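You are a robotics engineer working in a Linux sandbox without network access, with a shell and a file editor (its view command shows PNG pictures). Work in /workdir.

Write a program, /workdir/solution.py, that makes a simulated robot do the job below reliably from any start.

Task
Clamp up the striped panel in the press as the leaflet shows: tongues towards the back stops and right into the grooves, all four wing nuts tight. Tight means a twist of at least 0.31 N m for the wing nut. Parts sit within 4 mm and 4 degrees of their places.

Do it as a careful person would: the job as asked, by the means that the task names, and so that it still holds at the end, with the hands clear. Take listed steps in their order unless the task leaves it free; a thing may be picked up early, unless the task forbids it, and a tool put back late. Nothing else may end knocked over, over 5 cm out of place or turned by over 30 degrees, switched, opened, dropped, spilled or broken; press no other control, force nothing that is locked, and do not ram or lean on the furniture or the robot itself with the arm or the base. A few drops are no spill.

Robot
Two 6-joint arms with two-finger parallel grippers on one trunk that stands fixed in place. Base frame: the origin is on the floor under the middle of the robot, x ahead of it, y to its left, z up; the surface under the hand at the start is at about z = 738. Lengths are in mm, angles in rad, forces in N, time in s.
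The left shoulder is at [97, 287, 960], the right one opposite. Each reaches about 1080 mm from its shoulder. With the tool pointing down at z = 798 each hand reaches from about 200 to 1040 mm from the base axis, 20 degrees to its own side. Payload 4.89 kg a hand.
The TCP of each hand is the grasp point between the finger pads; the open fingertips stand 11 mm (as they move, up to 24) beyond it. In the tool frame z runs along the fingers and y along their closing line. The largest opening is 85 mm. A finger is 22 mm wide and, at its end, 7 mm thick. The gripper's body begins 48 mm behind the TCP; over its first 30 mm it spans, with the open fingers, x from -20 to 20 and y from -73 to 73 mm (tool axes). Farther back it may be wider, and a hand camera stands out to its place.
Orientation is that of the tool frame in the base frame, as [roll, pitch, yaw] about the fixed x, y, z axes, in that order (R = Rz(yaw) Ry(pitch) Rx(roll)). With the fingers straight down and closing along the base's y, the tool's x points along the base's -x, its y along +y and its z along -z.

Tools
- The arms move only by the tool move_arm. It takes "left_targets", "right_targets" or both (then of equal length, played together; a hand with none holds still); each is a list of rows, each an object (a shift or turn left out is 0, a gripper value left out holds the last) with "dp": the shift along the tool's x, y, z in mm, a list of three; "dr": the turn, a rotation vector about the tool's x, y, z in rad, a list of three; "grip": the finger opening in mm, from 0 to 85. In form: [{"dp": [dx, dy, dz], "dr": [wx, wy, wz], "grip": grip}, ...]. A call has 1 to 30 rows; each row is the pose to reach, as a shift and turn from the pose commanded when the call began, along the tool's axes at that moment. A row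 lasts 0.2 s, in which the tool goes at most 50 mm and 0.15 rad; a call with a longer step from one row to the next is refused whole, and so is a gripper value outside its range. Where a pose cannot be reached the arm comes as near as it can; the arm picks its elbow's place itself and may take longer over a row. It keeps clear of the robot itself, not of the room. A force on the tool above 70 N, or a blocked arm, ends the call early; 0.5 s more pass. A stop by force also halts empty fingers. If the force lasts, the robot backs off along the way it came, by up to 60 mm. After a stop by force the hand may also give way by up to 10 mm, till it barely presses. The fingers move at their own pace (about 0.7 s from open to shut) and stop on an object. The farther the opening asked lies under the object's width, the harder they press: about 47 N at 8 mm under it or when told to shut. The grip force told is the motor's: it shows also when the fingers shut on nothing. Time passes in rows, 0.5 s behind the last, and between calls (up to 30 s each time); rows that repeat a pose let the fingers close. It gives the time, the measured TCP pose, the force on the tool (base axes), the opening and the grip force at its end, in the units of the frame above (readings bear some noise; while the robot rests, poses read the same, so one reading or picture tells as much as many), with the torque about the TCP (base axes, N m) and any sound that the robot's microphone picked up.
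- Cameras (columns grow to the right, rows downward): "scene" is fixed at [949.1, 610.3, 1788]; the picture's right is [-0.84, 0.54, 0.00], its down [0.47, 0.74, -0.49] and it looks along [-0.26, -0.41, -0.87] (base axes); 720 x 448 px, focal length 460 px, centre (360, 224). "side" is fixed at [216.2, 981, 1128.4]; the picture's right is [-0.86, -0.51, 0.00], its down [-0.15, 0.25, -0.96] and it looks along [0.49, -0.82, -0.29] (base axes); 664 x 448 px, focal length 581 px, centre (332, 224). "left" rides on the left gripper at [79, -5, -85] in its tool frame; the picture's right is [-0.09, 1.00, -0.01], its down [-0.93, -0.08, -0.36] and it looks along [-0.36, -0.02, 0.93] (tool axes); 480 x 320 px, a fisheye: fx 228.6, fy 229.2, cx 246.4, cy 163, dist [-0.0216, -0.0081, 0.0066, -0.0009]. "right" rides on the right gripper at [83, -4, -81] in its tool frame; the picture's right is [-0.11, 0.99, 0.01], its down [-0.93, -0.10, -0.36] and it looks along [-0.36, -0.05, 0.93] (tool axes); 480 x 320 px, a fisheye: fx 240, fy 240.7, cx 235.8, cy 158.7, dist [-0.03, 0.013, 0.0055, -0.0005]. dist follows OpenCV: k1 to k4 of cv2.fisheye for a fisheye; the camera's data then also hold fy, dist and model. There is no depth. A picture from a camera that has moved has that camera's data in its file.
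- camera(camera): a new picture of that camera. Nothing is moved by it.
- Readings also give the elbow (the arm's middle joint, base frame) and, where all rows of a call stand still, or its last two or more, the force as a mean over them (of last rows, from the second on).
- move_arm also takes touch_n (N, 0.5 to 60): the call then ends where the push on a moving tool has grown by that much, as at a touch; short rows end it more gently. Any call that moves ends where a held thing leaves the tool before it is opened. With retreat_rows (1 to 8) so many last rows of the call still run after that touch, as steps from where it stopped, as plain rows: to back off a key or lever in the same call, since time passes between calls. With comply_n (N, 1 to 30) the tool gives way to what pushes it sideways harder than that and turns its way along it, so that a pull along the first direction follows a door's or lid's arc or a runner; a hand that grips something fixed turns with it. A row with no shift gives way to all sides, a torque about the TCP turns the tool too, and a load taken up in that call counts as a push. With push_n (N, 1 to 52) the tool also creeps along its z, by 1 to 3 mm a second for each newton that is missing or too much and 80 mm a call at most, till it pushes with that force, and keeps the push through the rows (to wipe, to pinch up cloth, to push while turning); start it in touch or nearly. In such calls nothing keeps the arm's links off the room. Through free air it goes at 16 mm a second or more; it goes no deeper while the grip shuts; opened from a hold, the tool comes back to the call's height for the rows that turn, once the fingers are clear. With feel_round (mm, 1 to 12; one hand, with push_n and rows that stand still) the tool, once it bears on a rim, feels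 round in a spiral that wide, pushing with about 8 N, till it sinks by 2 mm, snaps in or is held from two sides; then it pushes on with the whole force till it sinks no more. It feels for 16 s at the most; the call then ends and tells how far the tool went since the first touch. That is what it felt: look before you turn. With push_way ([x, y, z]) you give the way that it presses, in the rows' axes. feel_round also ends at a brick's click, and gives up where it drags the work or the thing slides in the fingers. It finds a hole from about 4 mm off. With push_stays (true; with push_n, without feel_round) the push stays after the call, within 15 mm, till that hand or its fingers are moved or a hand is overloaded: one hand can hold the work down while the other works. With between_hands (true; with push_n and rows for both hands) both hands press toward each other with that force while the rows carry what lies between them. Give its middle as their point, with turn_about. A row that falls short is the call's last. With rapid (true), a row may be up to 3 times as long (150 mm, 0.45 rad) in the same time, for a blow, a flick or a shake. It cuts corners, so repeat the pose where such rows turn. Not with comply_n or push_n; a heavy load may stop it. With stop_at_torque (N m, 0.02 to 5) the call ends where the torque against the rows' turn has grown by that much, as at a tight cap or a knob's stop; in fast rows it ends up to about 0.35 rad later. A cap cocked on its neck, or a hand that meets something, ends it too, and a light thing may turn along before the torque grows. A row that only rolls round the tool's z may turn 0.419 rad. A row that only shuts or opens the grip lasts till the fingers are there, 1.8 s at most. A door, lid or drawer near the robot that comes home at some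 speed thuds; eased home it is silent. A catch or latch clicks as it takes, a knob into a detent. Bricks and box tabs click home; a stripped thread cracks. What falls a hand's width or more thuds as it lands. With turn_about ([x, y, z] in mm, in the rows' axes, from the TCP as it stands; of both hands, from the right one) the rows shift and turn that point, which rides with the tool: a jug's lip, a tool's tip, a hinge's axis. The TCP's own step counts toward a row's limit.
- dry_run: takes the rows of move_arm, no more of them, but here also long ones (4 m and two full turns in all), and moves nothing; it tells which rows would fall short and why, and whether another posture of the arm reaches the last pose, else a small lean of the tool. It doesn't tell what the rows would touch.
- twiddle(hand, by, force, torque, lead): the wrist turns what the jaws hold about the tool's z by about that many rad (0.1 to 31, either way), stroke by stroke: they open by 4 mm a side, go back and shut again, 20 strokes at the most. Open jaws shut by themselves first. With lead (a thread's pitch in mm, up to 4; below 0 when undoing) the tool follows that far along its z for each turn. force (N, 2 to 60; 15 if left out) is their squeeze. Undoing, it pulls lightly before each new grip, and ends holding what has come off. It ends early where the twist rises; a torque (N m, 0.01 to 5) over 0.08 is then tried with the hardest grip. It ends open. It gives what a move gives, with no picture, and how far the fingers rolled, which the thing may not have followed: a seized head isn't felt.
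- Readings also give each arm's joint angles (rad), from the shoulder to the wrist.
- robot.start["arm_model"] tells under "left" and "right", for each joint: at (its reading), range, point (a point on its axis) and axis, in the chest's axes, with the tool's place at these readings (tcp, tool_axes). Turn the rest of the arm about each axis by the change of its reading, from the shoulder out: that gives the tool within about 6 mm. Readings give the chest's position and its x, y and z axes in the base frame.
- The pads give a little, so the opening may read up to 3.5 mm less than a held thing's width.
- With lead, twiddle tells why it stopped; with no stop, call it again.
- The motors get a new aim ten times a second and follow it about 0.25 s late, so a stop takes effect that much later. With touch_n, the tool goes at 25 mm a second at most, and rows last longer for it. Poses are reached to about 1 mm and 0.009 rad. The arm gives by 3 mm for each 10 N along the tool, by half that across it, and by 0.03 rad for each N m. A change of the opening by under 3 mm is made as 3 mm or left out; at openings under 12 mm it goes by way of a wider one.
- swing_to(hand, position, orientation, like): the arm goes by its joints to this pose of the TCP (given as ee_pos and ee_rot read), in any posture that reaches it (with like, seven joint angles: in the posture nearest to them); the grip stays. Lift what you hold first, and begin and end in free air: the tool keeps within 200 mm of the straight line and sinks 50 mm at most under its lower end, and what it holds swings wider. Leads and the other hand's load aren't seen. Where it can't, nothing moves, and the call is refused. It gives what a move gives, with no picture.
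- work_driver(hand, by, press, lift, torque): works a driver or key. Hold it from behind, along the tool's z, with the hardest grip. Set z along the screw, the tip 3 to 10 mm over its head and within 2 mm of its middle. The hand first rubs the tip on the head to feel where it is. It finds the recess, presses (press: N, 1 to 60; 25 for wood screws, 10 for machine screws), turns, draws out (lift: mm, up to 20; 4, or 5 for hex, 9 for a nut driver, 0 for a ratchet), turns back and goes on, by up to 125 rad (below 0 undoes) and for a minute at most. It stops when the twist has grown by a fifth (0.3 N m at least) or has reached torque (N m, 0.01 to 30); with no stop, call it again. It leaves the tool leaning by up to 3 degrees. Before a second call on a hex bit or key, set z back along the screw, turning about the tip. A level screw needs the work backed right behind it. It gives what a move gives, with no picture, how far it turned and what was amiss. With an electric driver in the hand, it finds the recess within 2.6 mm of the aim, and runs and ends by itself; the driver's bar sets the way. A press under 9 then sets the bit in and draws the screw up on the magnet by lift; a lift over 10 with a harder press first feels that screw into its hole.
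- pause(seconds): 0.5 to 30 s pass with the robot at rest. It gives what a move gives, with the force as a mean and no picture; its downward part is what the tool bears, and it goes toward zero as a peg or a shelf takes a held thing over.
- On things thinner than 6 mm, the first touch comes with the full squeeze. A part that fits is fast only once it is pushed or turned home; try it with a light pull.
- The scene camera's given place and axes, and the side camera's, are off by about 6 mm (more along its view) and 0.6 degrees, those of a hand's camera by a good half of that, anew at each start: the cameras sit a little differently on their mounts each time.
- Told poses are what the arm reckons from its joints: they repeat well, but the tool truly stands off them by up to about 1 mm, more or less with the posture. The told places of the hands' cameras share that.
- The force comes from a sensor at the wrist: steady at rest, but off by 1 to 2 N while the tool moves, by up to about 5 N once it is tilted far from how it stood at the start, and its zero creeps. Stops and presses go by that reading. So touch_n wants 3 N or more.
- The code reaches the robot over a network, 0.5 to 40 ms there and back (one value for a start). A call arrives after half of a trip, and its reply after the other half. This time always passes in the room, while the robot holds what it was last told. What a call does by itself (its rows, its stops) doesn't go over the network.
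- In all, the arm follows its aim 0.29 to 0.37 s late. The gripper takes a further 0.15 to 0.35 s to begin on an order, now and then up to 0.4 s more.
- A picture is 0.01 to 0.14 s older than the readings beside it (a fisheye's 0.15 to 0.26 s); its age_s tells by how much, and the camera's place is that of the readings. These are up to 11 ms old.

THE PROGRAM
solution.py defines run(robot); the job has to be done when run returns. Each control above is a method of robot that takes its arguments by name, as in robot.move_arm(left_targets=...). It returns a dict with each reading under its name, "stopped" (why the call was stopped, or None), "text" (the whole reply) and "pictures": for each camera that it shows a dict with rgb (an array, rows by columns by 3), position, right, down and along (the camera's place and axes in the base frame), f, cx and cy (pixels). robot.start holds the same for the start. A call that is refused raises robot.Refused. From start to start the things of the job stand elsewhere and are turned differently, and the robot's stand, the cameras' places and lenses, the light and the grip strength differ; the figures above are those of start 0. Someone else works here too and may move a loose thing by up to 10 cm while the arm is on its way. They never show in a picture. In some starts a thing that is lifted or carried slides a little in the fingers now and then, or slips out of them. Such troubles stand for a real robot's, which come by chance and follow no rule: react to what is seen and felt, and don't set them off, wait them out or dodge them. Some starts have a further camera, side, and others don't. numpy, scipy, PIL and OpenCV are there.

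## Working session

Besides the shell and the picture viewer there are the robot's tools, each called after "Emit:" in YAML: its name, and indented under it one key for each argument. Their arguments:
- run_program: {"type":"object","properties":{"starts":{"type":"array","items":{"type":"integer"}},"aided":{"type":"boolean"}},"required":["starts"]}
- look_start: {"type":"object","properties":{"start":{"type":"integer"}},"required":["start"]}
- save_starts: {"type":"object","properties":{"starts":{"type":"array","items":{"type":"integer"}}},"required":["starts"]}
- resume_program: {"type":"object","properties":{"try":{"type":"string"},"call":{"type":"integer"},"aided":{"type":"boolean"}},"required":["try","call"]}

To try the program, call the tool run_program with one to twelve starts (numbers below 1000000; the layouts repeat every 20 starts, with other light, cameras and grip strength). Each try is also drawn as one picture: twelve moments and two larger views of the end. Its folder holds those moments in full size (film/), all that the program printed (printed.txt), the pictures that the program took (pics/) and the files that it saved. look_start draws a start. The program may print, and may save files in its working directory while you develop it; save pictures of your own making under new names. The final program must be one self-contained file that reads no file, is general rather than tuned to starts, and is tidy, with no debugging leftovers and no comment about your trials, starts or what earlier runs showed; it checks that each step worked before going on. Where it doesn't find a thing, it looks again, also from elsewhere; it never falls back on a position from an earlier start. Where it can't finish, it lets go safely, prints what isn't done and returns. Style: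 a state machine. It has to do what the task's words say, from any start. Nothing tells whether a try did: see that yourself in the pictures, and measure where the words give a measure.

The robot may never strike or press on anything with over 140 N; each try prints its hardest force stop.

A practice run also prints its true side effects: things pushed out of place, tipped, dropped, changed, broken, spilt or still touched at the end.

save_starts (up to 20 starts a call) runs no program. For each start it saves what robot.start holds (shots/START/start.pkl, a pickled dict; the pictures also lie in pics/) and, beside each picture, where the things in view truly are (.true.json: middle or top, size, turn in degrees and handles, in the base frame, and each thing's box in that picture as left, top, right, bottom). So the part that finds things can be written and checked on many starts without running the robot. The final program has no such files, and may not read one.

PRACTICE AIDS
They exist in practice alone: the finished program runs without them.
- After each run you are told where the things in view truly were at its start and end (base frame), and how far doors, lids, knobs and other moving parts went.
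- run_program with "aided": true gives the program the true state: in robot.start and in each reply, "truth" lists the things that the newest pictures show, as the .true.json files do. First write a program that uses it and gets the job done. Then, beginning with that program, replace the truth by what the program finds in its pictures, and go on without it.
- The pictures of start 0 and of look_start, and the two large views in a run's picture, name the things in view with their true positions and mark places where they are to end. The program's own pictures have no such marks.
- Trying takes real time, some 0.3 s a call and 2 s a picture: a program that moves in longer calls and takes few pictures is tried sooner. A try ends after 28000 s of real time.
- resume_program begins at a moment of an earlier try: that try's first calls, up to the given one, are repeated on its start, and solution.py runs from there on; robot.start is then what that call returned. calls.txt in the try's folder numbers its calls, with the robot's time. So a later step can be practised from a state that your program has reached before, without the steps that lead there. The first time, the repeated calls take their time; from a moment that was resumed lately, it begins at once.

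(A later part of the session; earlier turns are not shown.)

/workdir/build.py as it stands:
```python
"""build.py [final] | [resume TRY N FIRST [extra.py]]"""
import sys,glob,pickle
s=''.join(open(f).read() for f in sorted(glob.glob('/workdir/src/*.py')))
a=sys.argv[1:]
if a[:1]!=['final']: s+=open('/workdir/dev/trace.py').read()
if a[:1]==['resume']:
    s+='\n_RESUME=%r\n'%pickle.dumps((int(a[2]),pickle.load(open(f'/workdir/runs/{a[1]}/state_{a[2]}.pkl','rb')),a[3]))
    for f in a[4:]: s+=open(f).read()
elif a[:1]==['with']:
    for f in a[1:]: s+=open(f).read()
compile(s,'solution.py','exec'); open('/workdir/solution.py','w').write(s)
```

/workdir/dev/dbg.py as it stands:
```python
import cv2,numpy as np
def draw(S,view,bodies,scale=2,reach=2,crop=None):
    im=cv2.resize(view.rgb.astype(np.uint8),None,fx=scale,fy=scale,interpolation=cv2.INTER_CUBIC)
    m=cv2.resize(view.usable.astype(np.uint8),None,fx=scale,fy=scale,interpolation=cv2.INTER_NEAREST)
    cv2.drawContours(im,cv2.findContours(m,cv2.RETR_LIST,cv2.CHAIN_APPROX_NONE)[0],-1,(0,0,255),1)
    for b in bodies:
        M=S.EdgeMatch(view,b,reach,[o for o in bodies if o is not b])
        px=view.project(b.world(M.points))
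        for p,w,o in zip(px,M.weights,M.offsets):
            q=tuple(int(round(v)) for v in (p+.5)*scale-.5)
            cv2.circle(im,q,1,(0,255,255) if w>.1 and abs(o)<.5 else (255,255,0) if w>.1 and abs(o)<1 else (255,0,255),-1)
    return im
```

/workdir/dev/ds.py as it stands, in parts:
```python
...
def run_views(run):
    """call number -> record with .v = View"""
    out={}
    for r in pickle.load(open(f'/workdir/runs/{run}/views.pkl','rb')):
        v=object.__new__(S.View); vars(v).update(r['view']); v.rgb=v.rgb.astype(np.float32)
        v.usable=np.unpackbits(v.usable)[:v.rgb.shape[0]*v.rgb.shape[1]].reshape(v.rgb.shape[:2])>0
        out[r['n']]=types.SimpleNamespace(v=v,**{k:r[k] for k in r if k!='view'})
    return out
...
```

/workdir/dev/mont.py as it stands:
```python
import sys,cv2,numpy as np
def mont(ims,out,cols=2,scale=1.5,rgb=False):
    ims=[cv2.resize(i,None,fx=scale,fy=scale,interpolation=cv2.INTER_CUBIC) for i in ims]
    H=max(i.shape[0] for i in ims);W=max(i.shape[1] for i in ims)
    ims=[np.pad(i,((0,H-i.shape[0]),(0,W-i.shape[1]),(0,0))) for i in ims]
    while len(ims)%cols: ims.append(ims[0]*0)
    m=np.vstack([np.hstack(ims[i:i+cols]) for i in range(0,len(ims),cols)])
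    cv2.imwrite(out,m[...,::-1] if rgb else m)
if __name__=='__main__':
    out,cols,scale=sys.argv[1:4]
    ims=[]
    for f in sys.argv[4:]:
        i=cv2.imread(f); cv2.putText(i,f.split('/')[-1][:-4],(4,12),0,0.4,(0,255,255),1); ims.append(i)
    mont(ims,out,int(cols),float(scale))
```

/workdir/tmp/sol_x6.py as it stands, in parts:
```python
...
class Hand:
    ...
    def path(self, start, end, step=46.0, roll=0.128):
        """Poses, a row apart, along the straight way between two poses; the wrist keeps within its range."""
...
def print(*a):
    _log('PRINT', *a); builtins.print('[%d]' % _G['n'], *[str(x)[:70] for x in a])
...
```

```bash
cd /workdir && python3 build.py && cat tmp/x2.py tmp/ed.py && cat dev/tries.py | head -40
```

```text
def _exp(job):
    rng = np.random.default_rng(int(job.left.place[0] * 10))
    OUT = []; last = {}
    raw = job.robot.r
    class Spy:
        start = raw.start; Refused = raw.Refused
        def __getattr__(s, k):
            def f(**kw):
                o = getattr(raw, k)(**kw)
                if k == 'camera': OUT.append((_G['n'] + 1, o.get('truth')))
                return o
            return f
    job.robot.r = Spy()
    _real(job)
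    hand = job.right
    spots = [(-250, -120), (-260, 40), (-60, -20), (30, 20)]
    for k, part in enumerate(job.stock('nut')):
        try:
            _, grasp, room = job.best_grasp(part, [(hand, g) for g in nut_grasps(part, 0.0)])
            job.pick(hand, part, grasp)
            p = job.press.world([*spots[k], 0]) if k < 3 else np.array([520., -420, job.table])
            job.travel(hand, p + UP * rng.uniform(100, 140), pointing_down(rng.uniform(-1.5, 1.5), (0.0, 0.7, 0.0, 0.35)[k]))
            hand.release(60); hand.move(rest=3)
        except (Mishap, Stuck) as e: _log('X', e); job.free_hands()
    _log('MARK survey')
    job.survey_views(job.SURVEY_POSTS[0])
    nuts = []
    for n, T in OUT[-8:]:
        for t in T or []:
            if t['name'] == 'wing nut' and not any(np.linalg.norm(np.subtract(t['centre'], u['centre'])) < 6 for u in nuts): nuts.append(t)
    for t in nuts:
        _log('MARK nut', t)
        c = np.array(t['centre']); h = job.nearer_hand(c); hd = h.heading(c)
        for yaw, back, ht in ((0, 60, 130), (1.6, 0, 115), (-1.6, 0, 115), (0, 0, 70)):
            ax = pointing_down(hd + yaw)
            try: job.look_at(h, c - back * ax[:, 0], ax, ht)
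            except (Mishap, Stuck) as e: _log('X', e)
    pickle.dump(OUT, open('truth.pkl', 'wb'))
    _snap('end')(job)
_real = Job.find_bearings
Job.find_bearings = _exp
def sub(path, old, new, count=1):
    s=open(path).read()
    assert s.count(old)>=1, (path, old)
    assert count!=1 or s.count(old)==1, ('many', path, old)
    open(path,'w').write(s.replace(old,new))
def method(path, name, new, indent='    '):
    """replace a def (with its body) by new text"""
    import re
    s=open(path).read()
    m=re.search(r'^'+indent+r'def '+name+r'\(.*?(?=^'+indent+r'(?:def |@)|^\S|\Z)' if indent else r'^def '+name+r'\(.*?\n(?=^[^\s)]|\Z)', s, re.S|re.M)
    assert m, name
    tail=m[0][len(m[0].rstrip()):]
    open(path,'w').write(s[:m.start()]+(new.strip('\n')+tail if new.strip() else '')+s[m.end():])
V,T,H,G,J=['/workdir/src/'+f for f in ('10_vision.py','20_things.py','30_hand.py','40_grasps.py','50_job.py')]
import sys,re,glob
for f in sorted(glob.glob(f'/workdir/runs/{sys.argv[1]}*/trace.txt')):
    o=[];st=None
    for l in open(f):
        l=re.sub(r", 'push_way': \[.*?\]",'',l)
        if m:=re.search(r'STATE (\w+)',l):
            st=m[1]
            if st in('lay_bar','start_nut'): o.append('|'+st[-3])
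        if st in('lay_bar','start_nut'):
            if m:=re.search(r'sight_load \w+ \w+ \[\s*(\S+)',l): x=float(m[1])
            if m:=re.search(r'\. (\w) \d+ .*?\[\s*(\S+)\s+(\S+)\s+([\d.]+).*gap (\S+)',l):
                p=[float(v) for v in m.groups()[1:]]
                if 'feel_round' in l: o[-1]+='(%.1f,%.1f,%.1f)'%tuple(a-b for a,b in zip(p[:3],q))
                h,q=m[1],p
            if m:=re.search(r'lower (\S+)',l): o.append('aside' if q[0]<-150 else f'{h}{float(m[1]):.1f}'+('W' if q[3]>36 else ''))
    print(f.split('/')[-2][9:],' '.join(o).replace('|n aside ','').replace('|b aside ',''))
```

Emit:
run_program:
  starts: [82,83,84,85,86,87,88,89]

```text
start 82: the program ran to its end; ended at 1603 s after 857 calls; force stops 0; side effects: none; picture: runs/031_start82/film.png
truly, at the start (base frame, mm): grooved pine stave middle [812.0, -209.0, 752.0], turned 9.0 degrees; walnut stave middle [711.0, 487.0, 752.0], turned 164.0 degrees; middle pine stave middle [733.0, 344.0, 752.0], turned -2.0 degrees; walnut stave middle [776.0, 596.0, 752.0], turned 5.0 degrees; tongued pine stave middle [773.0, -90.0, 752.0], turned 179.0 degrees; red clamp bar middle [746.0, 289.0, 753.0], turned -2.0 degrees; red clamp bar middle [635.0, 405.0, 753.0], turned 1.0 degrees; wing nut middle [679.0, -300.0, 754.0], turned -66.0 degrees; wing nut middle [757.0, -268.0, 754.0], turned -23.0 degrees; wing nut middle [627.0, -234.0, 754.0], turned -18.0 degrees; wing nut middle [796.0, -358.0, 754.0], turned -176.0 degrees
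truly, at the end (base frame, mm): grooved pine stave middle [793.0, 72.0, 791.0], turned -92.0 degrees; walnut stave middle [761.0, 73.0, 791.0], turned -92.0 degrees; middle pine stave middle [727.0, 74.0, 791.0], turned -92.0 degrees; walnut stave middle [693.0, 75.0, 791.0], turned -92.0 degrees; tongued pine stave middle [658.0, 76.0, 791.0], turned -92.0 degrees; red clamp bar middle [721.0, 159.0, 813.0], turned -2.0 degrees; red clamp bar middle [715.0, -12.0, 813.0], turned -2.0 degrees; wing nut middle [601.0, 164.0, 837.0], turned -151.0 degrees; wing nut middle [837.0, -16.0, 837.0], turned -36.0 degrees; wing nut middle [843.0, 155.0, 837.0], turned -82.0 degrees; wing nut middle [595.0, -8.0, 837.0], turned -153.0 degrees
[857] The panel is clamped up.

start 83: the program ran to its end; ended at 2064 s after 1064 calls; force stops 0; side effects: none; picture: runs/031_start83/film.png
truly, at the start (base frame, mm): grooved pine stave middle [619.0, 132.0, 746.0], turned -7.0 degrees; walnut stave middle [594.0, -355.0, 746.0], turned 0.0 degrees; middle pine stave middle [743.0, 246.0, 746.0], turned 172.0 degrees; walnut stave middle [684.0, 180.0, 746.0], turned -10.0 degrees; tongued pine stave middle [600.0, -277.0, 746.0], turned 4.0 degrees; red clamp bar middle [645.0, 517.0, 747.0], turned 4.0 degrees; red clamp bar middle [691.0, 346.0, 747.0], turned 171.0 degrees; wing nut middle [655.0, -481.0, 747.0], turned -98.0 degrees; wing nut middle [820.0, -318.0, 747.0], turned 91.0 degrees; wing nut middle [478.0, -496.0, 747.0], turned -48.0 degrees; wing nut middle [778.0, -441.0, 747.0], turned -43.0 degrees
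truly, at the end (base frame, mm): grooved pine stave middle [749.0, -98.0, 784.0], turned -95.0 degrees; walnut stave middle [718.0, -96.0, 784.0], turned -95.0 degrees; middle pine stave middle [684.0, -93.0, 784.0], turned -95.0 degrees; walnut stave middle [650.0, -91.0, 784.0], turned -95.0 degrees; tongued pine stave middle [616.0, -87.0, 784.0], turned -95.0 degrees; red clamp bar middle [668.0, -178.0, 806.0], turned -5.0 degrees; red clamp bar middle [683.0, -8.0, 806.0], turned 175.0 degrees; wing nut middle [789.0, -187.0, 830.0], turned -104.0 degrees; wing nut middle [802.0, -17.0, 830.0], turned -39.0 degrees; wing nut middle [563.0, 2.0, 830.0], turned -132.0 degrees; wing nut middle [549.0, -168.0, 830.0], turned 134.0 degrees
[302] Trouble: the nut slipped out of the fingers.
[479] Trouble: the nut slipped out of the fingers.
[517] Trouble: the nut has another width than it seemed to have.
[1064] The panel is clamped up.

start 84: the program ran to its end; ended at 1643 s after 894 calls; force stops 0; side effects: none; picture: runs/031_start84/film.png
truly, at the start (base frame, mm): grooved pine stave middle [690.0, 349.0, 753.0], turned -159.0 degrees; walnut stave middle [709.0, 442.0, 753.0], turned 33.0 degrees; middle pine stave middle [678.0, 192.0, 753.0], turned 12.0 degrees; walnut stave middle [510.0, 460.0, 753.0], turned -167.0 degrees; tongued pine stave middle [714.0, 276.0, 753.0], turned -168.0 degrees; red clamp bar middle [831.0, -128.0, 754.0], turned 10.0 degrees; red clamp bar middle [861.0, -229.0, 754.0], turned 4.0 degrees; wing nut middle [656.0, -219.0, 754.0], turned -172.0 degrees; wing nut middle [1049.0, -227.0, 754.0], turned 168.0 degrees; wing nut middle [720.0, -463.0, 754.0], turned 1.0 degrees; wing nut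 middle [974.0, -287.0, 754.0], turned 78.0 degrees
truly, at the end (base frame, mm): grooved pine stave middle [851.0, 34.0, 787.0], turned -76.0 degrees; walnut stave middle [823.0, 27.0, 787.0], turned -76.0 degrees; middle pine stave middle [793.0, 20.0, 787.0], turned -76.0 degrees; walnut stave middle [763.0, 13.0, 787.0], turned -76.0 degrees; tongued pine stave middle [733.0, 5.0, 787.0], turned -76.0 degrees; red clamp bar middle [768.0, 92.0, 807.0], turned 14.0 degrees; red clamp bar middle [805.0, -57.0, 807.0], turned 14.0 degrees; wing nut middle [873.0, 119.0, 829.0], turned 139.0 degrees; wing nut middle [700.0, -83.0, 829.0], turned -48.0 degrees; wing nut middle [663.0, 67.0, 829.0], turned -136.0 degrees; wing nut middle [910.0, -30.0, 829.0], turned -62.0 degrees
[312] Trouble: the nut is not where it was seen.
[894] The panel is clamped up.

start 85: the program ran to its end; ended at 2128 s after 1119 calls; force stops 0; side effects: none; picture: runs/031_start85/film.png
truly, at the start (base frame, mm): grooved pine stave middle [821.0, 457.0, 746.0], turned -30.0 degrees; walnut stave middle [589.0, -157.0, 746.0], turned 159.0 degrees; middle pine stave middle [848.0, 219.0, 746.0], turned -2.0 degrees; walnut stave middle [854.0, 352.0, 746.0], turned -13.0 degrees; tongued pine stave middle [773.0, 286.0, 746.0], turned -3.0 degrees; red clamp bar middle [873.0, 133.0, 747.0], turned -16.0 degrees; red clamp bar middle [815.0, -331.0, 747.0], turned -91.0 degrees; wing nut middle [496.0, -319.0, 747.0], turned -143.0 degrees; wing nut middle [654.0, -286.0, 747.0], turned 25.0 degrees; wing nut middle [528.0, -353.0, 747.0], turned 160.0 degrees; wing nut middle [639.0, -403.0, 747.0], turned -7.0 degrees; panel leaflet middle [1036.0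, -182.0, 877.0], turned -98.0 degrees
truly, at the end (base frame, mm): grooved pine stave middle [831.0, -56.0, 784.0], turned -103.0 degrees; walnut stave middle [801.0, -49.0, 784.0], turned -103.0 degrees; middle pine stave middle [768.0, -42.0, 784.0], turned -103.0 degrees; walnut stave middle [735.0, -35.0, 784.0], turned -103.0 degrees; tongued pine stave middle [703.0, -27.0, 784.0], turned -103.0 degrees; red clamp bar middle [778.0, 41.0, 806.0], turned -13.0 degrees; red clamp bar middle [742.0, -123.0, 805.0], turned -13.0 degrees; wing nut middle [857.0, -148.0, 829.0], turned -148.0 degrees; wing nut middle [663.0, 67.0, 829.0], turned -24.0 degrees; wing nut middle [894.0, 15.0, 829.0], turned -110.0 degrees; wing nut middle [626.0, -96.0, 829.0], turned 21.0 degrees
[316] Trouble: the bar does not go over the studs.
[834] Trouble: the left arm was stopped: out of reach.
[899] Trouble: the left arm was stopped: out of reach.
[959] Trouble: the left arm was stopped: out of reach.
[1119] The panel is clamped up.

start 86: the program ran to its end; ended at 1755 s after 951 calls; force stops 0; side effects: none; picture: runs/031_start86/film.png
truly, at the start (base frame, mm): grooved pine stave middle [647.0, 395.0, 749.0], turned 19.0 degrees; walnut stave middle [785.0, 128.0, 749.0], turned 8.0 degrees; middle pine stave middle [752.0, 288.0, 749.0], turned -169.0 degrees; walnut stave middle [689.0, 211.0, 749.0], turned -162.0 degrees; tongued pine stave middle [540.0, 467.0, 749.0], turned -154.0 degrees; red clamp bar middle [834.0, -238.0, 750.0], turned -163.0 degrees; red clamp bar middle [874.0, -290.0, 750.0], turned 20.0 degrees; wing nut middle [767.0, -399.0, 750.0], turned -130.0 degrees; wing nut middle [951.0, -321.0, 750.0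], turned -169.0 degrees; wing nut middle [621.0, -538.0, 750.0], turned 124.0 degrees; wing nut middle [1052.0, -429.0, 750.0], turned -115.0 degrees
truly, at the end (base frame, mm): grooved pine stave middle [833.0, -33.0, 783.0], turned -81.0 degrees; walnut stave middle [747.0, -47.0, 783.0], turned -81.0 degrees; middle pine stave middle [776.0, -42.0, 783.0], turned -81.0 degrees; walnut stave middle [806.0, -37.0, 783.0], turned -81.0 degrees; tongued pine stave middle [717.0, -51.0, 783.0], turned -81.0 degrees; red clamp bar middle [782.0, -118.0, 802.0], turned -171.0 degrees; red clamp bar middle [757.0, 31.0, 802.0], turned 9.0 degrees; wing nut middle [862.0, 48.0, 823.0], turned -54.0 degrees; wing nut middle [653.0, 14.0, 823.0], turned -151.0 degrees; wing nut middle [886.0, -100.0, 823.0], turned 142.0 degrees; wing nut middle [677.0, -134.0, 823.0], turned -38.0 degrees
[884] Trouble: the wings of the front right nut stand across the fingers.
[951] The panel is clamped up.

start 87: the program ran to its end; ended at 1532 s after 797 calls; force stops 0; side effects: none; picture: runs/031_start87/film.png
truly, at the start (base frame, mm): grooved pine stave middle [673.0, 400.0, 754.0], turned -165.0 degrees; walnut stave middle [643.0, 167.0, 754.0], turned 2.0 degrees; middle pine stave middle [765.0, 236.0, 754.0], turned -179.0 degrees; walnut stave middle [664.0, 505.0, 754.0], turned -165.0 degrees; tongued pine stave middle [670.0, 305.0, 754.0], turned 18.0 degrees; red clamp bar middle [665.0, -187.0, 755.0], turned -10.0 degrees; red clamp bar middle [745.0, -279.0, 755.0], turned -20.0 degrees; wing nut middle [579.0, -396.0, 755.0], turned -129.0 degrees; wing nut middle [897.0, -376.0, 755.0], turned 48.0 degrees; wing nut middle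 [671.0, -514.0, 755.0], turned -157.0 degrees; wing nut middle [662.0, -379.0, 755.0], turned 60.0 degrees
truly, at the end (base frame, mm): grooved pine stave middle [761.0, -10.0, 792.0], turned -85.0 degrees; walnut stave middle [730.0, -13.0, 792.0], turned -85.0 degrees; middle pine stave middle [697.0, -15.0, 792.0], turned -85.0 degrees; walnut stave middle [663.0, -18.0, 792.0], turned -85.0 degrees; tongued pine stave middle [629.0, -20.0, 792.0], turned -85.0 degrees; red clamp bar middle [682.0, 68.0, 814.0], turned 5.0 degrees; red clamp bar middle [695.0, -99.0, 814.0], turned 5.0 degrees; wing nut middle [800.0, 78.0, 841.0], turned -3.0 degrees; wing nut middle [814.0, -90.0, 841.0], turned 166.0 degrees; wing nut middle [564.0, 58.0, 841.0], turned 1.0 degrees; wing nut middle [662.0, -379.0, 755.0], turned 60.0 degrees
[92] Trouble: the stave does not lie on the rails.
[351] Trouble: the nut is not where it was seen.
[451] Trouble: the nut is not where it was seen.
[509] Trouble: the nut is not where it was seen.
[567] Trouble: the nut is not where it was seen.
[625] Trouble: the nut is not where it was seen.
[796] Trouble: a nut is missing.
[797] Not done: only 0 of 4 nuts are tight.

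start 88: the program ran to its end; ended at 1726 s after 895 calls; force stops 0; side effects: none; picture: runs/031_start88/film.png
truly, at the start (base frame, mm): grooved pine stave middle [774.0, 572.0, 756.0], turned -144.0 degrees; walnut stave middle [783.0, 375.0, 756.0], turned 173.0 degrees; middle pine stave middle [768.0, 289.0, 756.0], turned -19.0 degrees; walnut stave middle [699.0, 448.0, 756.0], turned 4.0 degrees; tongued pine stave middle [709.0, -483.0, 756.0], turned 14.0 degrees; red clamp bar middle [455.0, -104.0, 757.0], turned 175.0 degrees; red clamp bar middle [772.0, 223.0, 757.0], turned -14.0 degrees; wing nut middle [625.0, -212.0, 757.0], turned -98.0 degrees; wing nut middle [767.0, -234.0, 757.0], turned -169.0 degrees; wing nut middle [501.0, -336.0, 757.0], turned 169.0 degrees; wing nut middle [632.0, -370.0, 757.0], turned -39.0 degrees
truly, at the end (base frame, mm): grooved pine stave middle [799.0, 34.0, 791.0], turned -93.0 degrees; walnut stave middle [771.0, 36.0, 791.0], turned -93.0 degrees; middle pine stave middle [740.0, 37.0, 791.0], turned -93.0 degrees; walnut stave middle [709.0, 39.0, 791.0], turned -93.0 degrees; tongued pine stave middle [678.0, 41.0, 791.0], turned -93.0 degrees; red clamp bar middle [729.0, -39.0, 811.0], turned 177.0 degrees; red clamp bar middle [736.0, 115.0, 811.0], turned -3.0 degrees; wing nut middle [845.0, 109.0, 832.0], turned -103.0 degrees; wing nut middle [629.0, 120.0, 832.0], turned 140.0 degrees; wing nut middle [837.0, -44.0, 832.0], turned -141.0 degrees; wing nut middle [621.0, -33.0, 832.0], turned -176.0 degrees
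[895] The panel is clamped up.

start 89: the program ran to its end; ended at 1660 s after 861 calls; force stops 0; side effects: none; picture: runs/031_start89/film.png
truly, at the start (base frame, mm): grooved pine stave middle [803.0, 467.0, 742.0], turned 147.0 degrees; walnut stave middle [628.0, 420.0, 742.0], turned -176.0 degrees; middle pine stave middle [582.0, -295.0, 742.0], turned -6.0 degrees; walnut stave middle [674.0, 302.0, 742.0], turned -3.0 degrees; tongued pine stave middle [603.0, 226.0, 742.0], turned 4.0 degrees; red clamp bar middle [531.0, -208.0, 743.0], turned 8.0 degrees; red clamp bar middle [628.0, 141.0, 743.0], turned 177.0 degrees; wing nut middle [669.0, -395.0, 743.0], turned 23.0 degrees; wing nut middle [897.0, -292.0, 743.0], turned 9.0 degrees; wing nut middle [495.0, -475.0, 743.0], turned -38.0 degrees; wing nut middle [522.0, -435.0, 743.0], turned 177.0 degrees
truly, at the end (base frame, mm): grooved pine stave middle [731.0, -49.0, 778.0], turned -94.0 degrees; walnut stave middle [638.0, -42.0, 777.0], turned -94.0 degrees; middle pine stave middle [670.0, -45.0, 777.0], turned -94.0 degrees; walnut stave middle [702.0, -47.0, 778.0], turned -94.0 degrees; tongued pine stave middle [606.0, -39.0, 777.0], turned -94.0 degrees; red clamp bar middle [656.0, -124.0, 798.0], turned -4.0 degrees; red clamp bar middle [667.0, 36.0, 798.0], turned 176.0 degrees; wing nut middle [555.0, 44.0, 820.0], turned -137.0 degrees; wing nut middle [544.0, -116.0, 820.0], turned -127.0 degrees; wing nut middle [770.0, -131.0, 821.0], turned -27.0 degrees; wing nut middle [781.0, 28.0, 821.0], turned 175.0 degrees
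[861] The panel is clamped up.
```

```bash
cd /workdir; cat dev/t.py; cat dev/ds.py; python3 dev/t.py 031_start87 335 355; python3 dev/t.py 031_start87 445 452;  python3 dev/t.py 031_start87 500 510
```

```text
"""t.py RUN FROM TO [grep]: compact trace"""
import sys,re
run,a,b=sys.argv[1],int(sys.argv[2]),int(sys.argv[3]); pat=sys.argv[4] if len(sys.argv)>4 else None
for l in open(f'/workdir/runs/{run}/trace.txt'):
    m=re.match(r'\s*(\d+)\s+[\d.]+\s+(.*)',l)
    if not m: continue
    if not a<=int(m[1])<=b: continue
    s=m[2]
    s=re.sub(r"(left|right) joints allow[^\]]*\]",'',s); s=re.sub(r'stops so far: \d+, the hardest at \d+ N','',s)
    s=re.sub(r'\((left|right) hand\)','',s); s=s.replace('the commanded pose is now the measured one.','').replace('stopped in row','STOP')
    s=re.sub(r'\s+',' ',s).replace('[ ','[').replace("'",'')
    if pat and not re.search(pat,s): continue
    print(m[1],s[:190])
import os; os.environ['OMP_NUM_THREADS']='1'; os.environ['OPENBLAS_NUM_THREADS']='1'
import pickle,sys,numpy as np,types,glob,time,cv2
sys.path.insert(0,'/workdir/dev')
from mont import mont
from dbg import draw
S=types.ModuleType('S'); sys.modules['S']=S
exec(compile(''.join(open(f).read() for f in sorted(glob.glob('/workdir/src/*.py'))),'all','exec'),S.__dict__)
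np.set_printoptions(precision=2,suppress=True,linewidth=200)
SETS={int(f.split('start')[1].split('/')[0]):f for f in sorted(glob.glob('/workdir/runs/01[45]_start*/P.pkl'))}
def load(s): return pickle.load(open(SETS[s],'rb'))
def view(p,mount,tone=np.zeros(3)):
    v=S.View(p,mount,tone)
    for c in S.finger_hulls(p['gap'],1.5 if mount.any() else 6.0): v.hide(p['tcp']+c@p['tR'].T)
    return v
AB={'grooved pine stave':'G','walnut stave':'W','middle pine stave':'M','tongued pine stave':'T','red clamp bar':'B','wing nut':'n'}
def truths(P):
    out=[]
    for t in P['T']:
        if not any(np.linalg.norm(np.subtract(t['centre'],u['centre']))<6 for u in out): out.append(t)
    return out

C=pickle.load(open('/workdir/tmp/cal.pkl','rb'))
def setup(s):
    P=load(s); tone={}
    for h,sd in (('left',1),('right',-1)):
        pl=S.Plan([view(P[h+'s%d'%i],C[s,h][3]) for i in range(4)],((400,900),sorted((sd*150,sd*600))),740,8.)
        tone[h]=np.median(pl.tones[pl.seen],0)
    pl,yaw,sc,m,tz=C[s,'left']
    return P,S.Body(S.PRESS,pl,S.turn_z(yaw),sc),lambda k:view(P[k],C[s,P[k]['hand']][3],tone[P[k]['hand']])

def run_views(run):
    """call number -> record with .v = View"""
    out={}
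    for r in pickle.load(open(f'/workdir/runs/{run}/views.pkl','rb')):
        v=object.__new__(S.View); vars(v).update(r['view']); v.rgb=v.rgb.astype(np.float32)
        v.usable=np.unpackbits(v.usable)[:v.rgb.shape[0]*v.rgb.shape[1]].reshape(v.rgb.shape[:2])>0
        out[r['n']]=types.SimpleNamespace(v=v,**{k:r[k] for k in r if k!='view'})
    return out
def _unpack(o,memo):
    if isinstance(o,list): return [_unpack(x,memo) for x in o]
    if isinstance(o,dict) and '@shape' in o: return getattr(S,o['@shape'])
    if isinstance(o,dict) and '@cls' in o:
        if id(o) not in memo:
            memo[id(o)]=x=object.__new__(getattr(S,o['@cls'])); vars(x).update({k:_unpack(v,memo) for k,v in o.items() if k!='@cls'})
        return memo[id(o)]
    return o
def run_state(run,n):
    ns=sorted(int(f.split('_')[-1][:-4]) for f in glob.glob(f'/workdir/runs/{run}/state_*.pkl'))
    n=max(k for k in ns if k<=n)
    return _unpack(pickle.load(open(f'/workdir/runs/{run}/state_{n}.pkl','rb')),{})
336 . r 17 [175.31 -376.71 115.65] F [-0.1 -0.5 -0.4] Tz 0.03 gap 85.0 
337 identify_nut [179.29 -375.14 -0.38] 49.3 tilt 0 share 0.36
337 STATE sort_nuts
338 . r 28 [-58.86 -356.97 115.15] F [0.3 -0.7 -0.2] Tz 0.02 gap 85.0 
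340 . r 17 [-0.58 -370.66 130.25] F [-0.3 0. -0.4] Tz 0.02 gap 85.0 
342 . r 17 [-58.95 -356.86 115.85] F [0.1 -0.3 -0.6] Tz 0.02 gap 85.0 
343 identify_nut [-55.41 -358.17 -0.38] 59.5 tilt 0 share 0.37
343 STATE start_nut
343 best_grasp nut right [0. 0. 26.04] [0. 0. -1.] play 12.0 room 4.0
344 . r 24 [-140.75 -368.24 115.65] F [0.5 0. -0.6] Tz 0.02 gap 85.0 
345 best_fit [-140.52 -369.62 -0.38] 50.9 sup 0.94 moved [-0.21 -0.48 0. ]
346 . r 1 [-140.75 -368.24 115.65] F [0.4 -0.1 -0.7] Tz 0.02 gap 31.6 
347 . r 7 [-142.47 -369.7 56.35] F [-0.1 -0.5 -0.4] Tz 0.03 gap 31.6 
348 best_fit [-141.2 -369.89 -0.38] 50.9 sup 0.88 moved [0.11 -0.64 0. ]
349 . r 8 {touch_n: 8} [-142.9 -369.97 26.55] F [-0.1 0. -0.3] Tz 0.02 gap 31.6 
350 . r 2 [-142.8 -369.98 26.65] F [-0.2 -0.2 -0.4] Tz 0.03 gap 31.6 
351 best_fit [-139.12 -367.45 -0.38] 78.3 sup 0.46 moved [0.22 -0.57 0. ]
351 PRINT Trouble: the nut is not where it was seen.
351 STATE recover
352 . r 4 {touch_n: 12} [-142.9 -369.97 38.45] F [0. 0.2 -1. ] Tz 0.01 gap 31.6 
353 . r 24 {touch_n: 25} [-143.19 -369.94 155.15] F [0.2 -0.3 -0.9] Tz -0.02 gap 31.6 
353 STATE find_bearings
354 . r 23 [5.29 51.16 184.55] F [0. -0.5 -0.3] Tz 0.01 gap 85.0 
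355 best_fit [72.4 1.55 37.34] -85.3 sup 0.99 moved [-0. -0.47 0. ]
355 best_fit [38.96 1.52 37.34] -85.3 sup 0.92 moved [0. -0.38 0. ]
355 best_fit [5.66 1.49 37.34] -85.3 sup 1.00 moved [0. -0.17 0. ]
355 best_fit [-28.01 1.46 37.34] -85.2 sup 0.98 moved [-0. -0.31 0. ]
355 best_fit [-61.72 1.44 37.34] -85.2 sup 1.00 moved [0. -0.48 0. ]
355 check_panel [[-0.2, 0.5], [0.5, 0.5], [-0.5, 0.2], [0.0, 0.4], [-0.8, 0.6]]
445 best_fit [-56.18 -359.13 -0.38] 60.0 sup 0.95 moved [-0.14 0.68 0. ]
446 . r 1 [-60.57 -358.23 118.95] F [0.1 -0.1 -0.3] Tz 0.02 gap 31.6 
447 . r 7 [-61.26 -359.38 59.75] F [0. -0.4 -0.6] Tz 0.02 gap 31.6 
448 best_fit [-56.58 -360.11 -0.38] 58.9 sup 0.83 moved [0.64 -0.66 0. ]
449 . r 8 {touch_n: 8} [-62.36 -360.5 29.85] F [-0.5 -0.3 -0.4] Tz 0.04 gap 31.6 
450 . r 2 [-62.26 -360.6 29.95] F [-0.5 -0.3 -0.5] Tz 0.04 gap 31.6 
451 best_fit [-58.9 -358.35 -0.38] 49.0 sup 0.37 moved [-0.67 -0.59 0. ]
451 PRINT Trouble: the nut is not where it was seen.
451 STATE recover
452 . r 4 {touch_n: 12} [-62.56 -360.48 41.95] F [-0.2 -0.1 -0.5] Tz 0.01 gap 31.6 
500 . r 17 [-63.51 -358.7 119.05] F [-0.1 0.1 -0.5] Tz 0.03 gap 85.0 
501 identify_nut [-55.79 -358.56 -0.38] 60.7 tilt 0 share 0.37
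501 STATE start_nut
501 best_grasp nut right [0. 0. 26.04] [0. 0. -1.] play 12.0 room 4.0
502 . r 25 [-61.04 -359.1 119.25] F [-0.2 -0.5 -0.9] Tz 0.03 gap 85.0 
503 best_fit [-56.17 -359.43 -0.38] 60.2 sup 0.95 moved [-0.89 -0.18 0. ]
504 . r 1 [-61.14 -359.09 119.25] F [0.1 -0.5 -1. ] Tz 0.03 gap 31.6 
505 . r 7 [-61.41 -359.97 60.05] F [-0.3 0.2 -0.6] Tz 0.03 gap 31.6 
506 best_fit [-56.63 -360.06 -0.38] 59.9 sup 0.90 moved [0.88 -0.42 0. ]
507 . r 8 {touch_n: 8} [-62. -361.03 29.95] F [0.1 -0.3 -0.5] Tz 0.04 gap 31.6 
508 . r 2 [-62.1 -361.02 29.95] F [0.1 -0.3 -0.3] Tz 0.04 gap 31.6 
509 best_fit [-58.49 -358.91 -0.38] 52.2 sup 0.42 moved [0.14 -0.56 0. ]
509 PRINT Trouble: the nut is not where it was seen.
509 STATE recover
510 . r 4 {touch_n: 12} [-61.28 -360.88 42.15] F [0.3 -0.3 -0.9] Tz 0.0 gap 31.6 
```

```bash
cd /workdir && python3 dev/t.py 031_start87 74 100
```

```text
75 . l 17 [-3.14 518.9 112.45] F [0. -0.1 -0.2] Tz 0.0 gap 85.0 
77 . l 17 [16.67 521.9 112.05] F [-0.6 0.1 0.5] Tz -0.04 gap 85.0 
78 best_fit [17.91 523.29 0. ] 14.6 sup 0.90 moved [1.05 0.89 0. ]
78 tongue_sign (1, -0.0)
78 tongue_sign (-1, 0.62)
78 groove_sign (1, 0.73)
78 groove_sign (-1, -0.38)
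78 inspect_stave (walnut, True, True, 0.7313375473022461, [17.91 523.29 0. ] -165.4)
78 STATE lay_stave
78 best_grasp pine left [53.07 0. 26.13] [0. 0. -1.] play 10.0 room 4.0
79 . l 18 [-33.48 405.4 115.05] F [0.3 0. 0.1] Tz 0.01 gap 85.0 
80 best_fit [18.87 414.94 0. ] -164.6 sup 1.00 moved [0.17 0.21 0. ]
81 . l 1 [-33.38 405.39 115.05] F [0.2 0. -0.2] Tz 0.0 gap 43.7 
82 . l 7 [-33.2 405.17 56.25] F [0.1 -0.5 0.2] Tz 0.02 gap 43.7 
83 best_fit [18.69 415.32 0. ] -164.6 sup 0.99 moved [0.09 -0.39 0. ]
84 . l 8 {touch_n: 8} [-33.29 405.28 26.55] F [0.2 -0.1 0.4] Tz 0.01 gap 43.7 
85 . l 2 [-33.28 405.38 26.65] F [0.5 0. 0.5] Tz 0.01 gap 43.7 
86 best_fit [19.13 415.06 0. ] -164.6 sup 0.97 moved [-0.37 0.33 0. ]
87 . l 2 [-33.29 405.28 26.75] F [-0.2 -0.3 1.7] Tz 0.01 gap 33.5 
88 . l 3 [-33.81 405.12 85.65] F [0.1 -0.1 -1.4] Tz 0.0 gap 33.5 
89 . l 15 [22.69 -61.33 93.35] F [-0.2 0. -1.1] Tz 0.01 gap 33.1 
90 best_fit [22.37 -8.72 60.93] -85.3 sup 1.00 moved [0.54 -0.39 -5.16]
90 sight_load pine None [-53.88 1.43 26.82] slid [-0.57 1.43 0.01] mrad [5. 16. -10.]
91 . l 3 [24.16 -61.75 80.25] F [-0.2 0.1 -0.5] Tz 0.01 gap 33.1 
92 . l 13 {touch_n: 5} [24.18 -61.55 71.05] F [0.1 -0.2 -0.1] Tz -0.01 gap 33.1 STOP 8 : the force on the tool changed by as much as was asked; the commanded pose now li
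92 lower 8.08
92 PRINT Trouble: the stave does not lie on the rails.
92 STATE recover
93 . l 4 {touch_n: 12} [24.72 -62.3 82.75] F [-0.1 -0.1 -1.4] Tz -0.01 gap 33.1 
94 . l 15 {touch_n: 25} [24.54 -61.98 155.15] F [0.1 0.4 -1.5] Tz 0.01 gap 33.1 
95 . l 29 [-285.95 53.89 56.25] F [-0.1 0.1 -0.8] Tz 0.01 gap 33.1 
96 . l 20 {touch_n: 5} [-286. 53.29 28.65] F [-0.1 -0.2 0.6] Tz 0.02 gap 33.1 STOP 18 : the force on the tool changed by as much as was asked; the commanded pose now l
96 lower 3.74
97 . l 1 [-285.97 53.59 28.45] F [-0.1 0.1 0.1] Tz 0.0 gap 53.0 
98 . l 2 [-286.17 53.61 88.85] F [0.1 0.2 -0.2] Tz -0.02 gap 53.0 
98 STATE find_bearings
99 . l 21 [113.3 257.95 352.35] F [0.6 0.1 0.3] Tz 0.01 gap 85.0 
```

```bash
cd /workdir && cat dev/mont.py dev/dbg.py; cat > tmp/a1.py <<'E'
import sys; sys.path.insert(0,'/workdir/dev')
from ds import *
R=run_views('031_start87')
print(sorted(k for k in R if 340<k<460))
ims=[]
for n in (348,351,448,451,509,90):
    v=R[n].v; im=v.rgb.astype(np.uint8).copy()
    e=cv2.morphologyEx(v.usable.astype(np.uint8),cv2.MORPH_GRADIENT,np.ones((2,2)))>0
    im[e]=(255,0,255)
    ims.append(cv2.resize(im[160:320,120:360] if n!=90 else im,(720,480),interpolation=cv2.INTER_CUBIC))
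cv2.imwrite('/workdir/tmp/a1.png',np.vstack([np.hstack(ims[i:i+2]) for i in (0,2,4)])[:,:,::-1])
E
python3 tmp/a1.py
```

```text
import sys,cv2,numpy as np
def mont(ims,out,cols=2,scale=1.5,rgb=False):
    ims=[cv2.resize(i,None,fx=scale,fy=scale,interpolation=cv2.INTER_CUBIC) for i in ims]
    H=max(i.shape[0] for i in ims);W=max(i.shape[1] for i in ims)
    ims=[np.pad(i,((0,H-i.shape[0]),(0,W-i.shape[1]),(0,0))) for i in ims]
    while len(ims)%cols: ims.append(ims[0]*0)
    m=np.vstack([np.hstack(ims[i:i+cols]) for i in range(0,len(ims),cols)])
    cv2.imwrite(out,m[...,::-1] if rgb else m)
if __name__=='__main__':
    out,cols,scale=sys.argv[1:4]
    ims=[]
    for f in sys.argv[4:]:
        i=cv2.imread(f); cv2.putText(i,f.split('/')[-1][:-4],(4,12),0,0.4,(0,255,255),1); ims.append(i)
    mont(ims,out,int(cols),float(scale))
import cv2,numpy as np
def draw(S,view,bodies,scale=2,reach=2,crop=None):
    im=cv2.resize(view.rgb.astype(np.uint8),None,fx=scale,fy=scale,interpolation=cv2.INTER_CUBIC)
    m=cv2.resize(view.usable.astype(np.uint8),None,fx=scale,fy=scale,interpolation=cv2.INTER_NEAREST)
    cv2.drawContours(im,cv2.findContours(m,cv2.RETR_LIST,cv2.CHAIN_APPROX_NONE)[0],-1,(0,0,255),1)
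    for b in bodies:
        M=S.EdgeMatch(view,b,reach,[o for o in bodies if o is not b])
        px=view.project(b.world(M.points))
        for p,w,o in zip(px,M.weights,M.offsets):
            q=tuple(int(round(v)) for v in (p+.5)*scale-.5)
            cv2.circle(im,q,1,(0,255,255) if w>.1 and abs(o)<.5 else (255,255,0) if w>.1 and abs(o)<1 else (255,0,255),-1)
    return im
[341, 343, 345, 348, 351, 355, 358, 360, 362, 364, 367, 369, 371, 373, 375, 377, 379, 381, 384, 387, 391, 445, 448, 451, 455, 458]
```

View /workdir/tmp/a1.png

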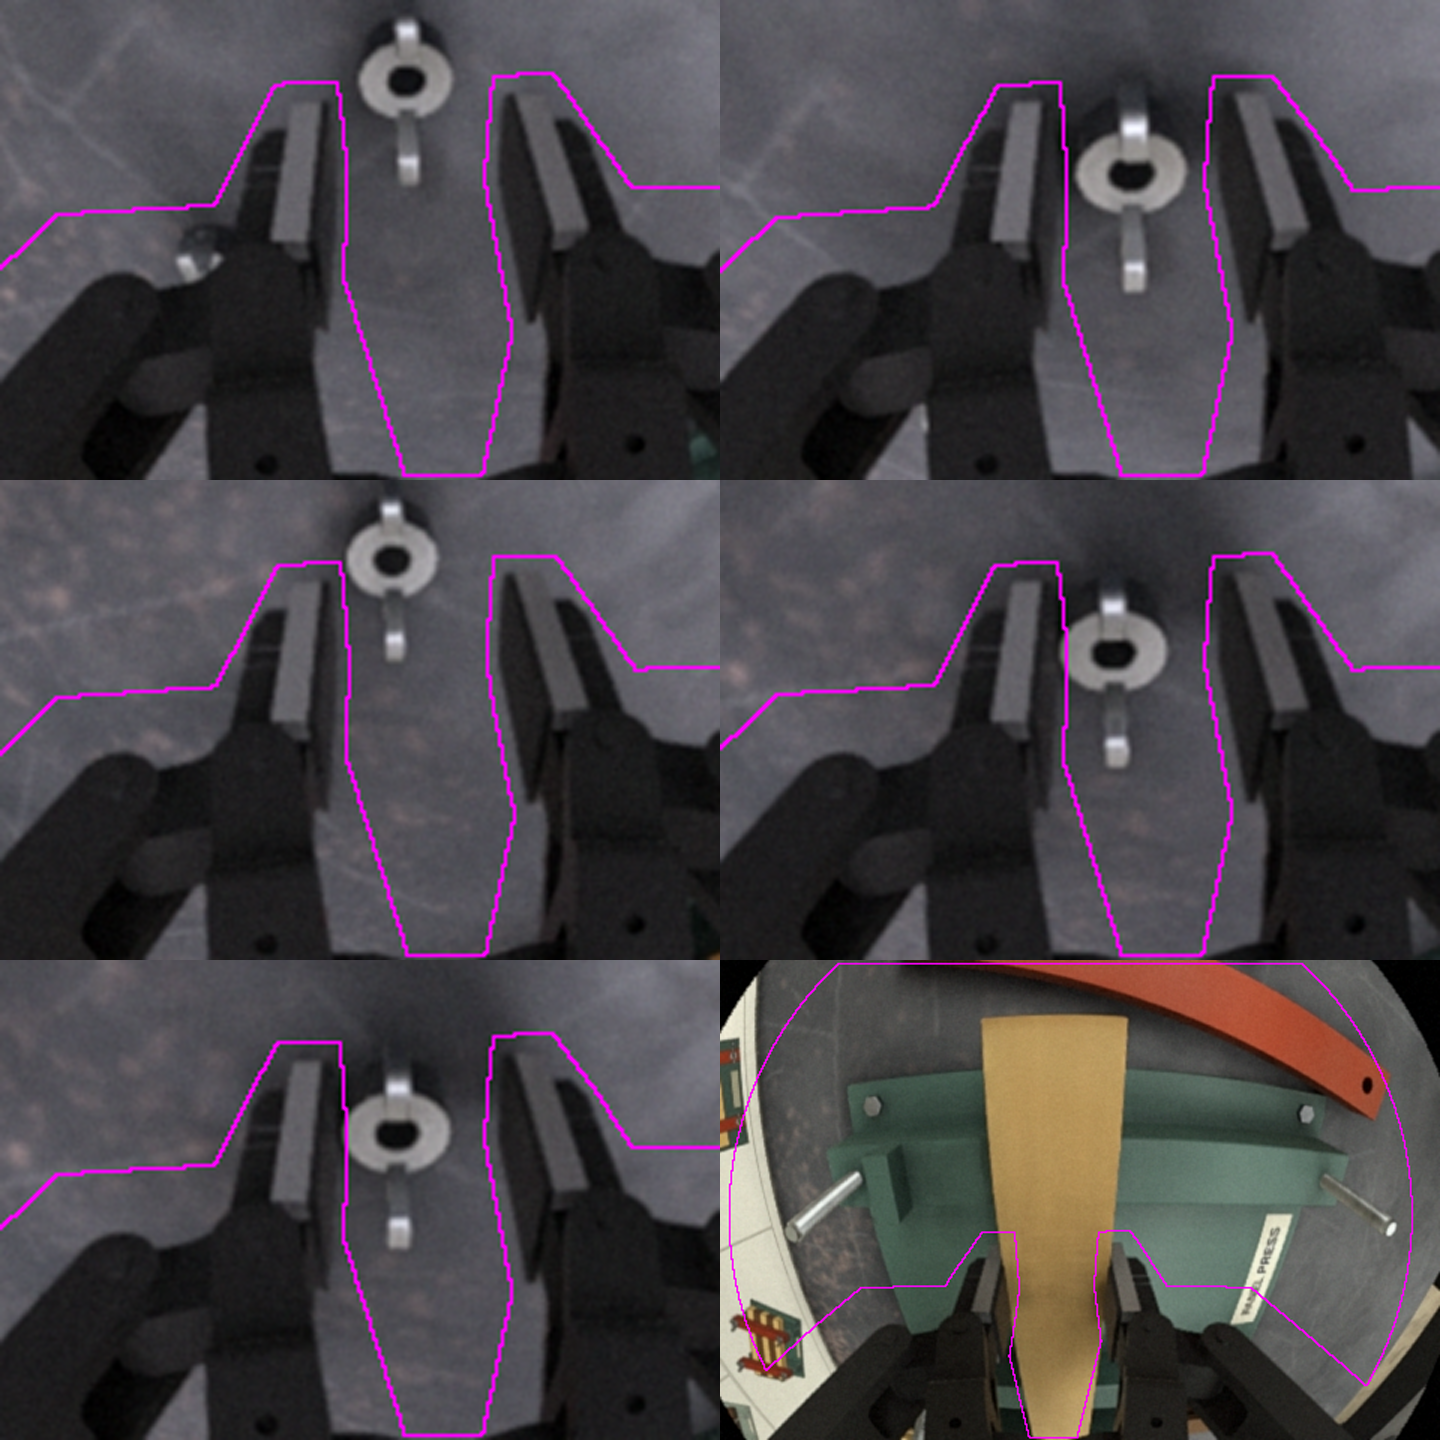

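```bash
cd /workdir && python3 dev/tries.py 031; python3 dev/t.py 031_start85 262 320 'best|sight|lower|PRINT|STATE|touch'
```

```text
82 |b l-0.1 |b l0.1 |n l-4.9(2.9,0.0,-1.9) |n r-1.7(0.1,0.1,-0.1) |n r-3.3(2.2,0.3,-2.0) |n r-1.4(0.1,0.1,0.0)
83 |b l-0.0 |b l-0.2 |n |n r-1.7(1.0,1.0,-0.8) |n r0.8(-0.1,-0.0,-0.1) |n |n r1.5(-0.2,-0.1,-0.2) |n r2.3(-1.2,-0.4,-1.6) r1.0(-0.1,0.1,-0.1)
84 |b r0.1 |b r-0.1 |n l-1.0(-0.2,0.0,0.0) |n r0.5(-0.7,-0.3,-1.3) |n r-3.4(1.9,-0.5,-1.3) |n r-0.6(0.0,0.0,0.0)
85 |b l0.6 |b r7.7 r31.1 r31.2 r25.4 r23.4 r26.1 r6.5 r30.6 |b l28.9 l31.3 l4.8 l32.6 l32.1 l18.7 l1.3 |n l1.0(-1.9,0.7,-2.0) |n r-0.0(-0.4,-0.6,-1.1) |n r-1.4(-2.1,-1.1,-0.3) |n r-1.2(-0.1,-0.1,0.0)
86 |b r0.3 |b r0.2 |n l-1.3(-0.3,0.0,-0.1) |n r0.3(-0.1,0.1,-0.8) |n r-4.6(2.7,0.4,-2.3) |n r-1.1(0.2,-0.0,-0.1)
87 |b r0.2 |b r0.1 |n |n r-3.3(2.5,0.8,0.1) |n |n |n |n |n r2.3(-0.8,-0.5,-1.3) |n r1.3(-0.9,-0.5,-0.3) |n
88 |b r-0.1 |b l0.3 |n l0.4(0.4,0.1,0.0) l0.3(-0.2,-0.0,0.0) |n r-0.3(-0.1,-0.1,-0.1) |n r0.2(-0.3,-0.1,-0.1) |n r0.0(-0.2,-0.1,-0.1)
89 |b l0.5 |b r0.5 |n r-4.5(3.2,1.8,-1.3) |n r-0.8(-0.1,-0.1,0.0) |n r-0.4(-0.5,-0.4,0.1) |n r-5.1(2.9,1.1,-1.2)
262 best_fit [-0.56 -84.29 98.96] -12.6 sup 0.86 moved [-0.52 -0.22 -3.62]
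262 sight_load bar None [-45.81 -0.1 25.65] slid [-0.29 -0.1 0. ] mrad [-0. 18. 1.]
267 . r 21 {touch_n: 5} [-46.51 -84.46 89.89] F [1.3 -0.1 -1.8] Tz 0.01 gap 31.2 STOP 16 : the force on the tool changed by as much as was asked; the commanded pose now 
267 lower 7.68
269 best_fit [-2.49 -84.11 98.53] -12.7 sup 0.88 moved [-0.71 -0.14 -4.68]
269 sight_load bar None [-46.13 -0.12 25.66] slid [-0.32 -0.02 0.01] mrad [-0. 8. 1.]
274 . r 22 {touch_n: 5} [-46.76 -84.72 112.99] F [3.9 -1.6 -3.5] Tz 0.0 gap 31.2 STOP 4 : the force on the tool changed by as much as was asked; the commanded pose now l
274 lower 31.11
276 best_fit [-4.08 -83.02 100.46] -12.7 sup 0.84 moved [-0.88 0.03 -4.38]
276 sight_load bar None [-46.17 -0.05 25.66] slid [-0.03 0.07 0. ] mrad [0. -1. 0.]
281 . r 22 {touch_n: 5} [-46.81 -84.02 112.99] F [5.6 -0.9 -2.2] Tz 0.07 gap 31.2 STOP 4 : the force on the tool changed by as much as was asked; the commanded pose now l
281 lower 31.25
283 best_fit [-3.53 -84.3 100.45] -12.5 sup 0.88 moved [-1.03 -0.06 -4.38]
283 sight_load bar None [-46.04 -0.03 25.66] slid [0.13 0.02 0. ] mrad [0. -4. -1.]
288 . r 22 {touch_n: 5} [-46.62 -85.31 107.59] F [5.3 1.2 -2.9] Tz 0.03 gap 31.2 STOP 7 : the force on the tool changed by as much as was asked; the commanded pose now l
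288 lower 25.37
290 best_fit [-2.56 -84.08 101.37] -12.3 sup 0.91 moved [-0.62 -0.07 -3.95]
290 sight_load bar None [-46.26 -0. 25.67] slid [-0.22 0.03 0.01] mrad [0. 2. -0.]
295 . r 22 {touch_n: 5} [-46.71 -84.92 105.69] F [1.8 -0.4 -2.2] Tz 0.0 gap 31.2 STOP 8 : the force on the tool changed by as much as was asked; the commanded pose now l
295 lower 23.42
297 best_fit [-2.74 -83.96 100.85] -12.9 sup 0.91 moved [-1. -0.17 -4.06]
297 sight_load bar None [-46.08 -0.04 25.67] slid [0.18 -0.04 -0. ] mrad [-0. -4. -1.]
302 . r 23 {touch_n: 5} [-46.63 -84.38 108.29] F [5.9 -1.1 -3.7] Tz 0.02 gap 31.2 STOP 8 : the force on the tool changed by as much as was asked; the commanded pose now l
302 lower 26.11
304 best_fit [-3.81 -84.06 99.66] -12.6 sup 0.88 moved [-1.06 0.03 -4.85]
304 sight_load bar None [-46.09 0.08 25.67] slid [-0.01 0.12 0. ] mrad [1. 5. 0.]
309 . r 22 {touch_n: 5} [-46.97 -83.74 87.89] F [0.7 -0.6 -0.2] Tz 0.05 gap 31.2 STOP 19 : the force on the tool changed by as much as was asked; the commanded pose now 
309 lower 6.46
311 best_fit [-3.11 -84.32 98.1 ] -12.6 sup 0.88 moved [-1.13 -0.38 -5.07]
311 sight_load bar None [-46.06 -0.05 25.67] slid [0.03 -0.13 0. ] mrad [-0. -0. -2.]
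316 . r 22 {touch_n: 5} [-47.29 -84.63 111.79] F [2.8 -0.1 -1.8] Tz 0.02 gap 31.2 STOP 6 : the force on the tool changed by as much as was asked; the commanded pose now l
316 lower 30.59
316 PRINT Trouble: the bar does not go over the studs.
316 STATE recover
317 . r 4 {touch_n: 12} [-47.6 -84.6 124.69] F [0.3 0. -2.4] Tz 0.02 gap 31.2 
318 . r 7 {touch_n: 25} [-48.86 -84.47 154.69] F [0.7 -0.6 -2.9] Tz 0.0 gap 31.2 
320 . r 17 {touch_n: 5} [-283.59 -45.25 30.79] F [0. 0.8 0. ] Tz 0.01 gap 31.2 STOP 13 : the force on the tool changed by as much as was asked; the commanded pose now 
320 lower 8.28
```

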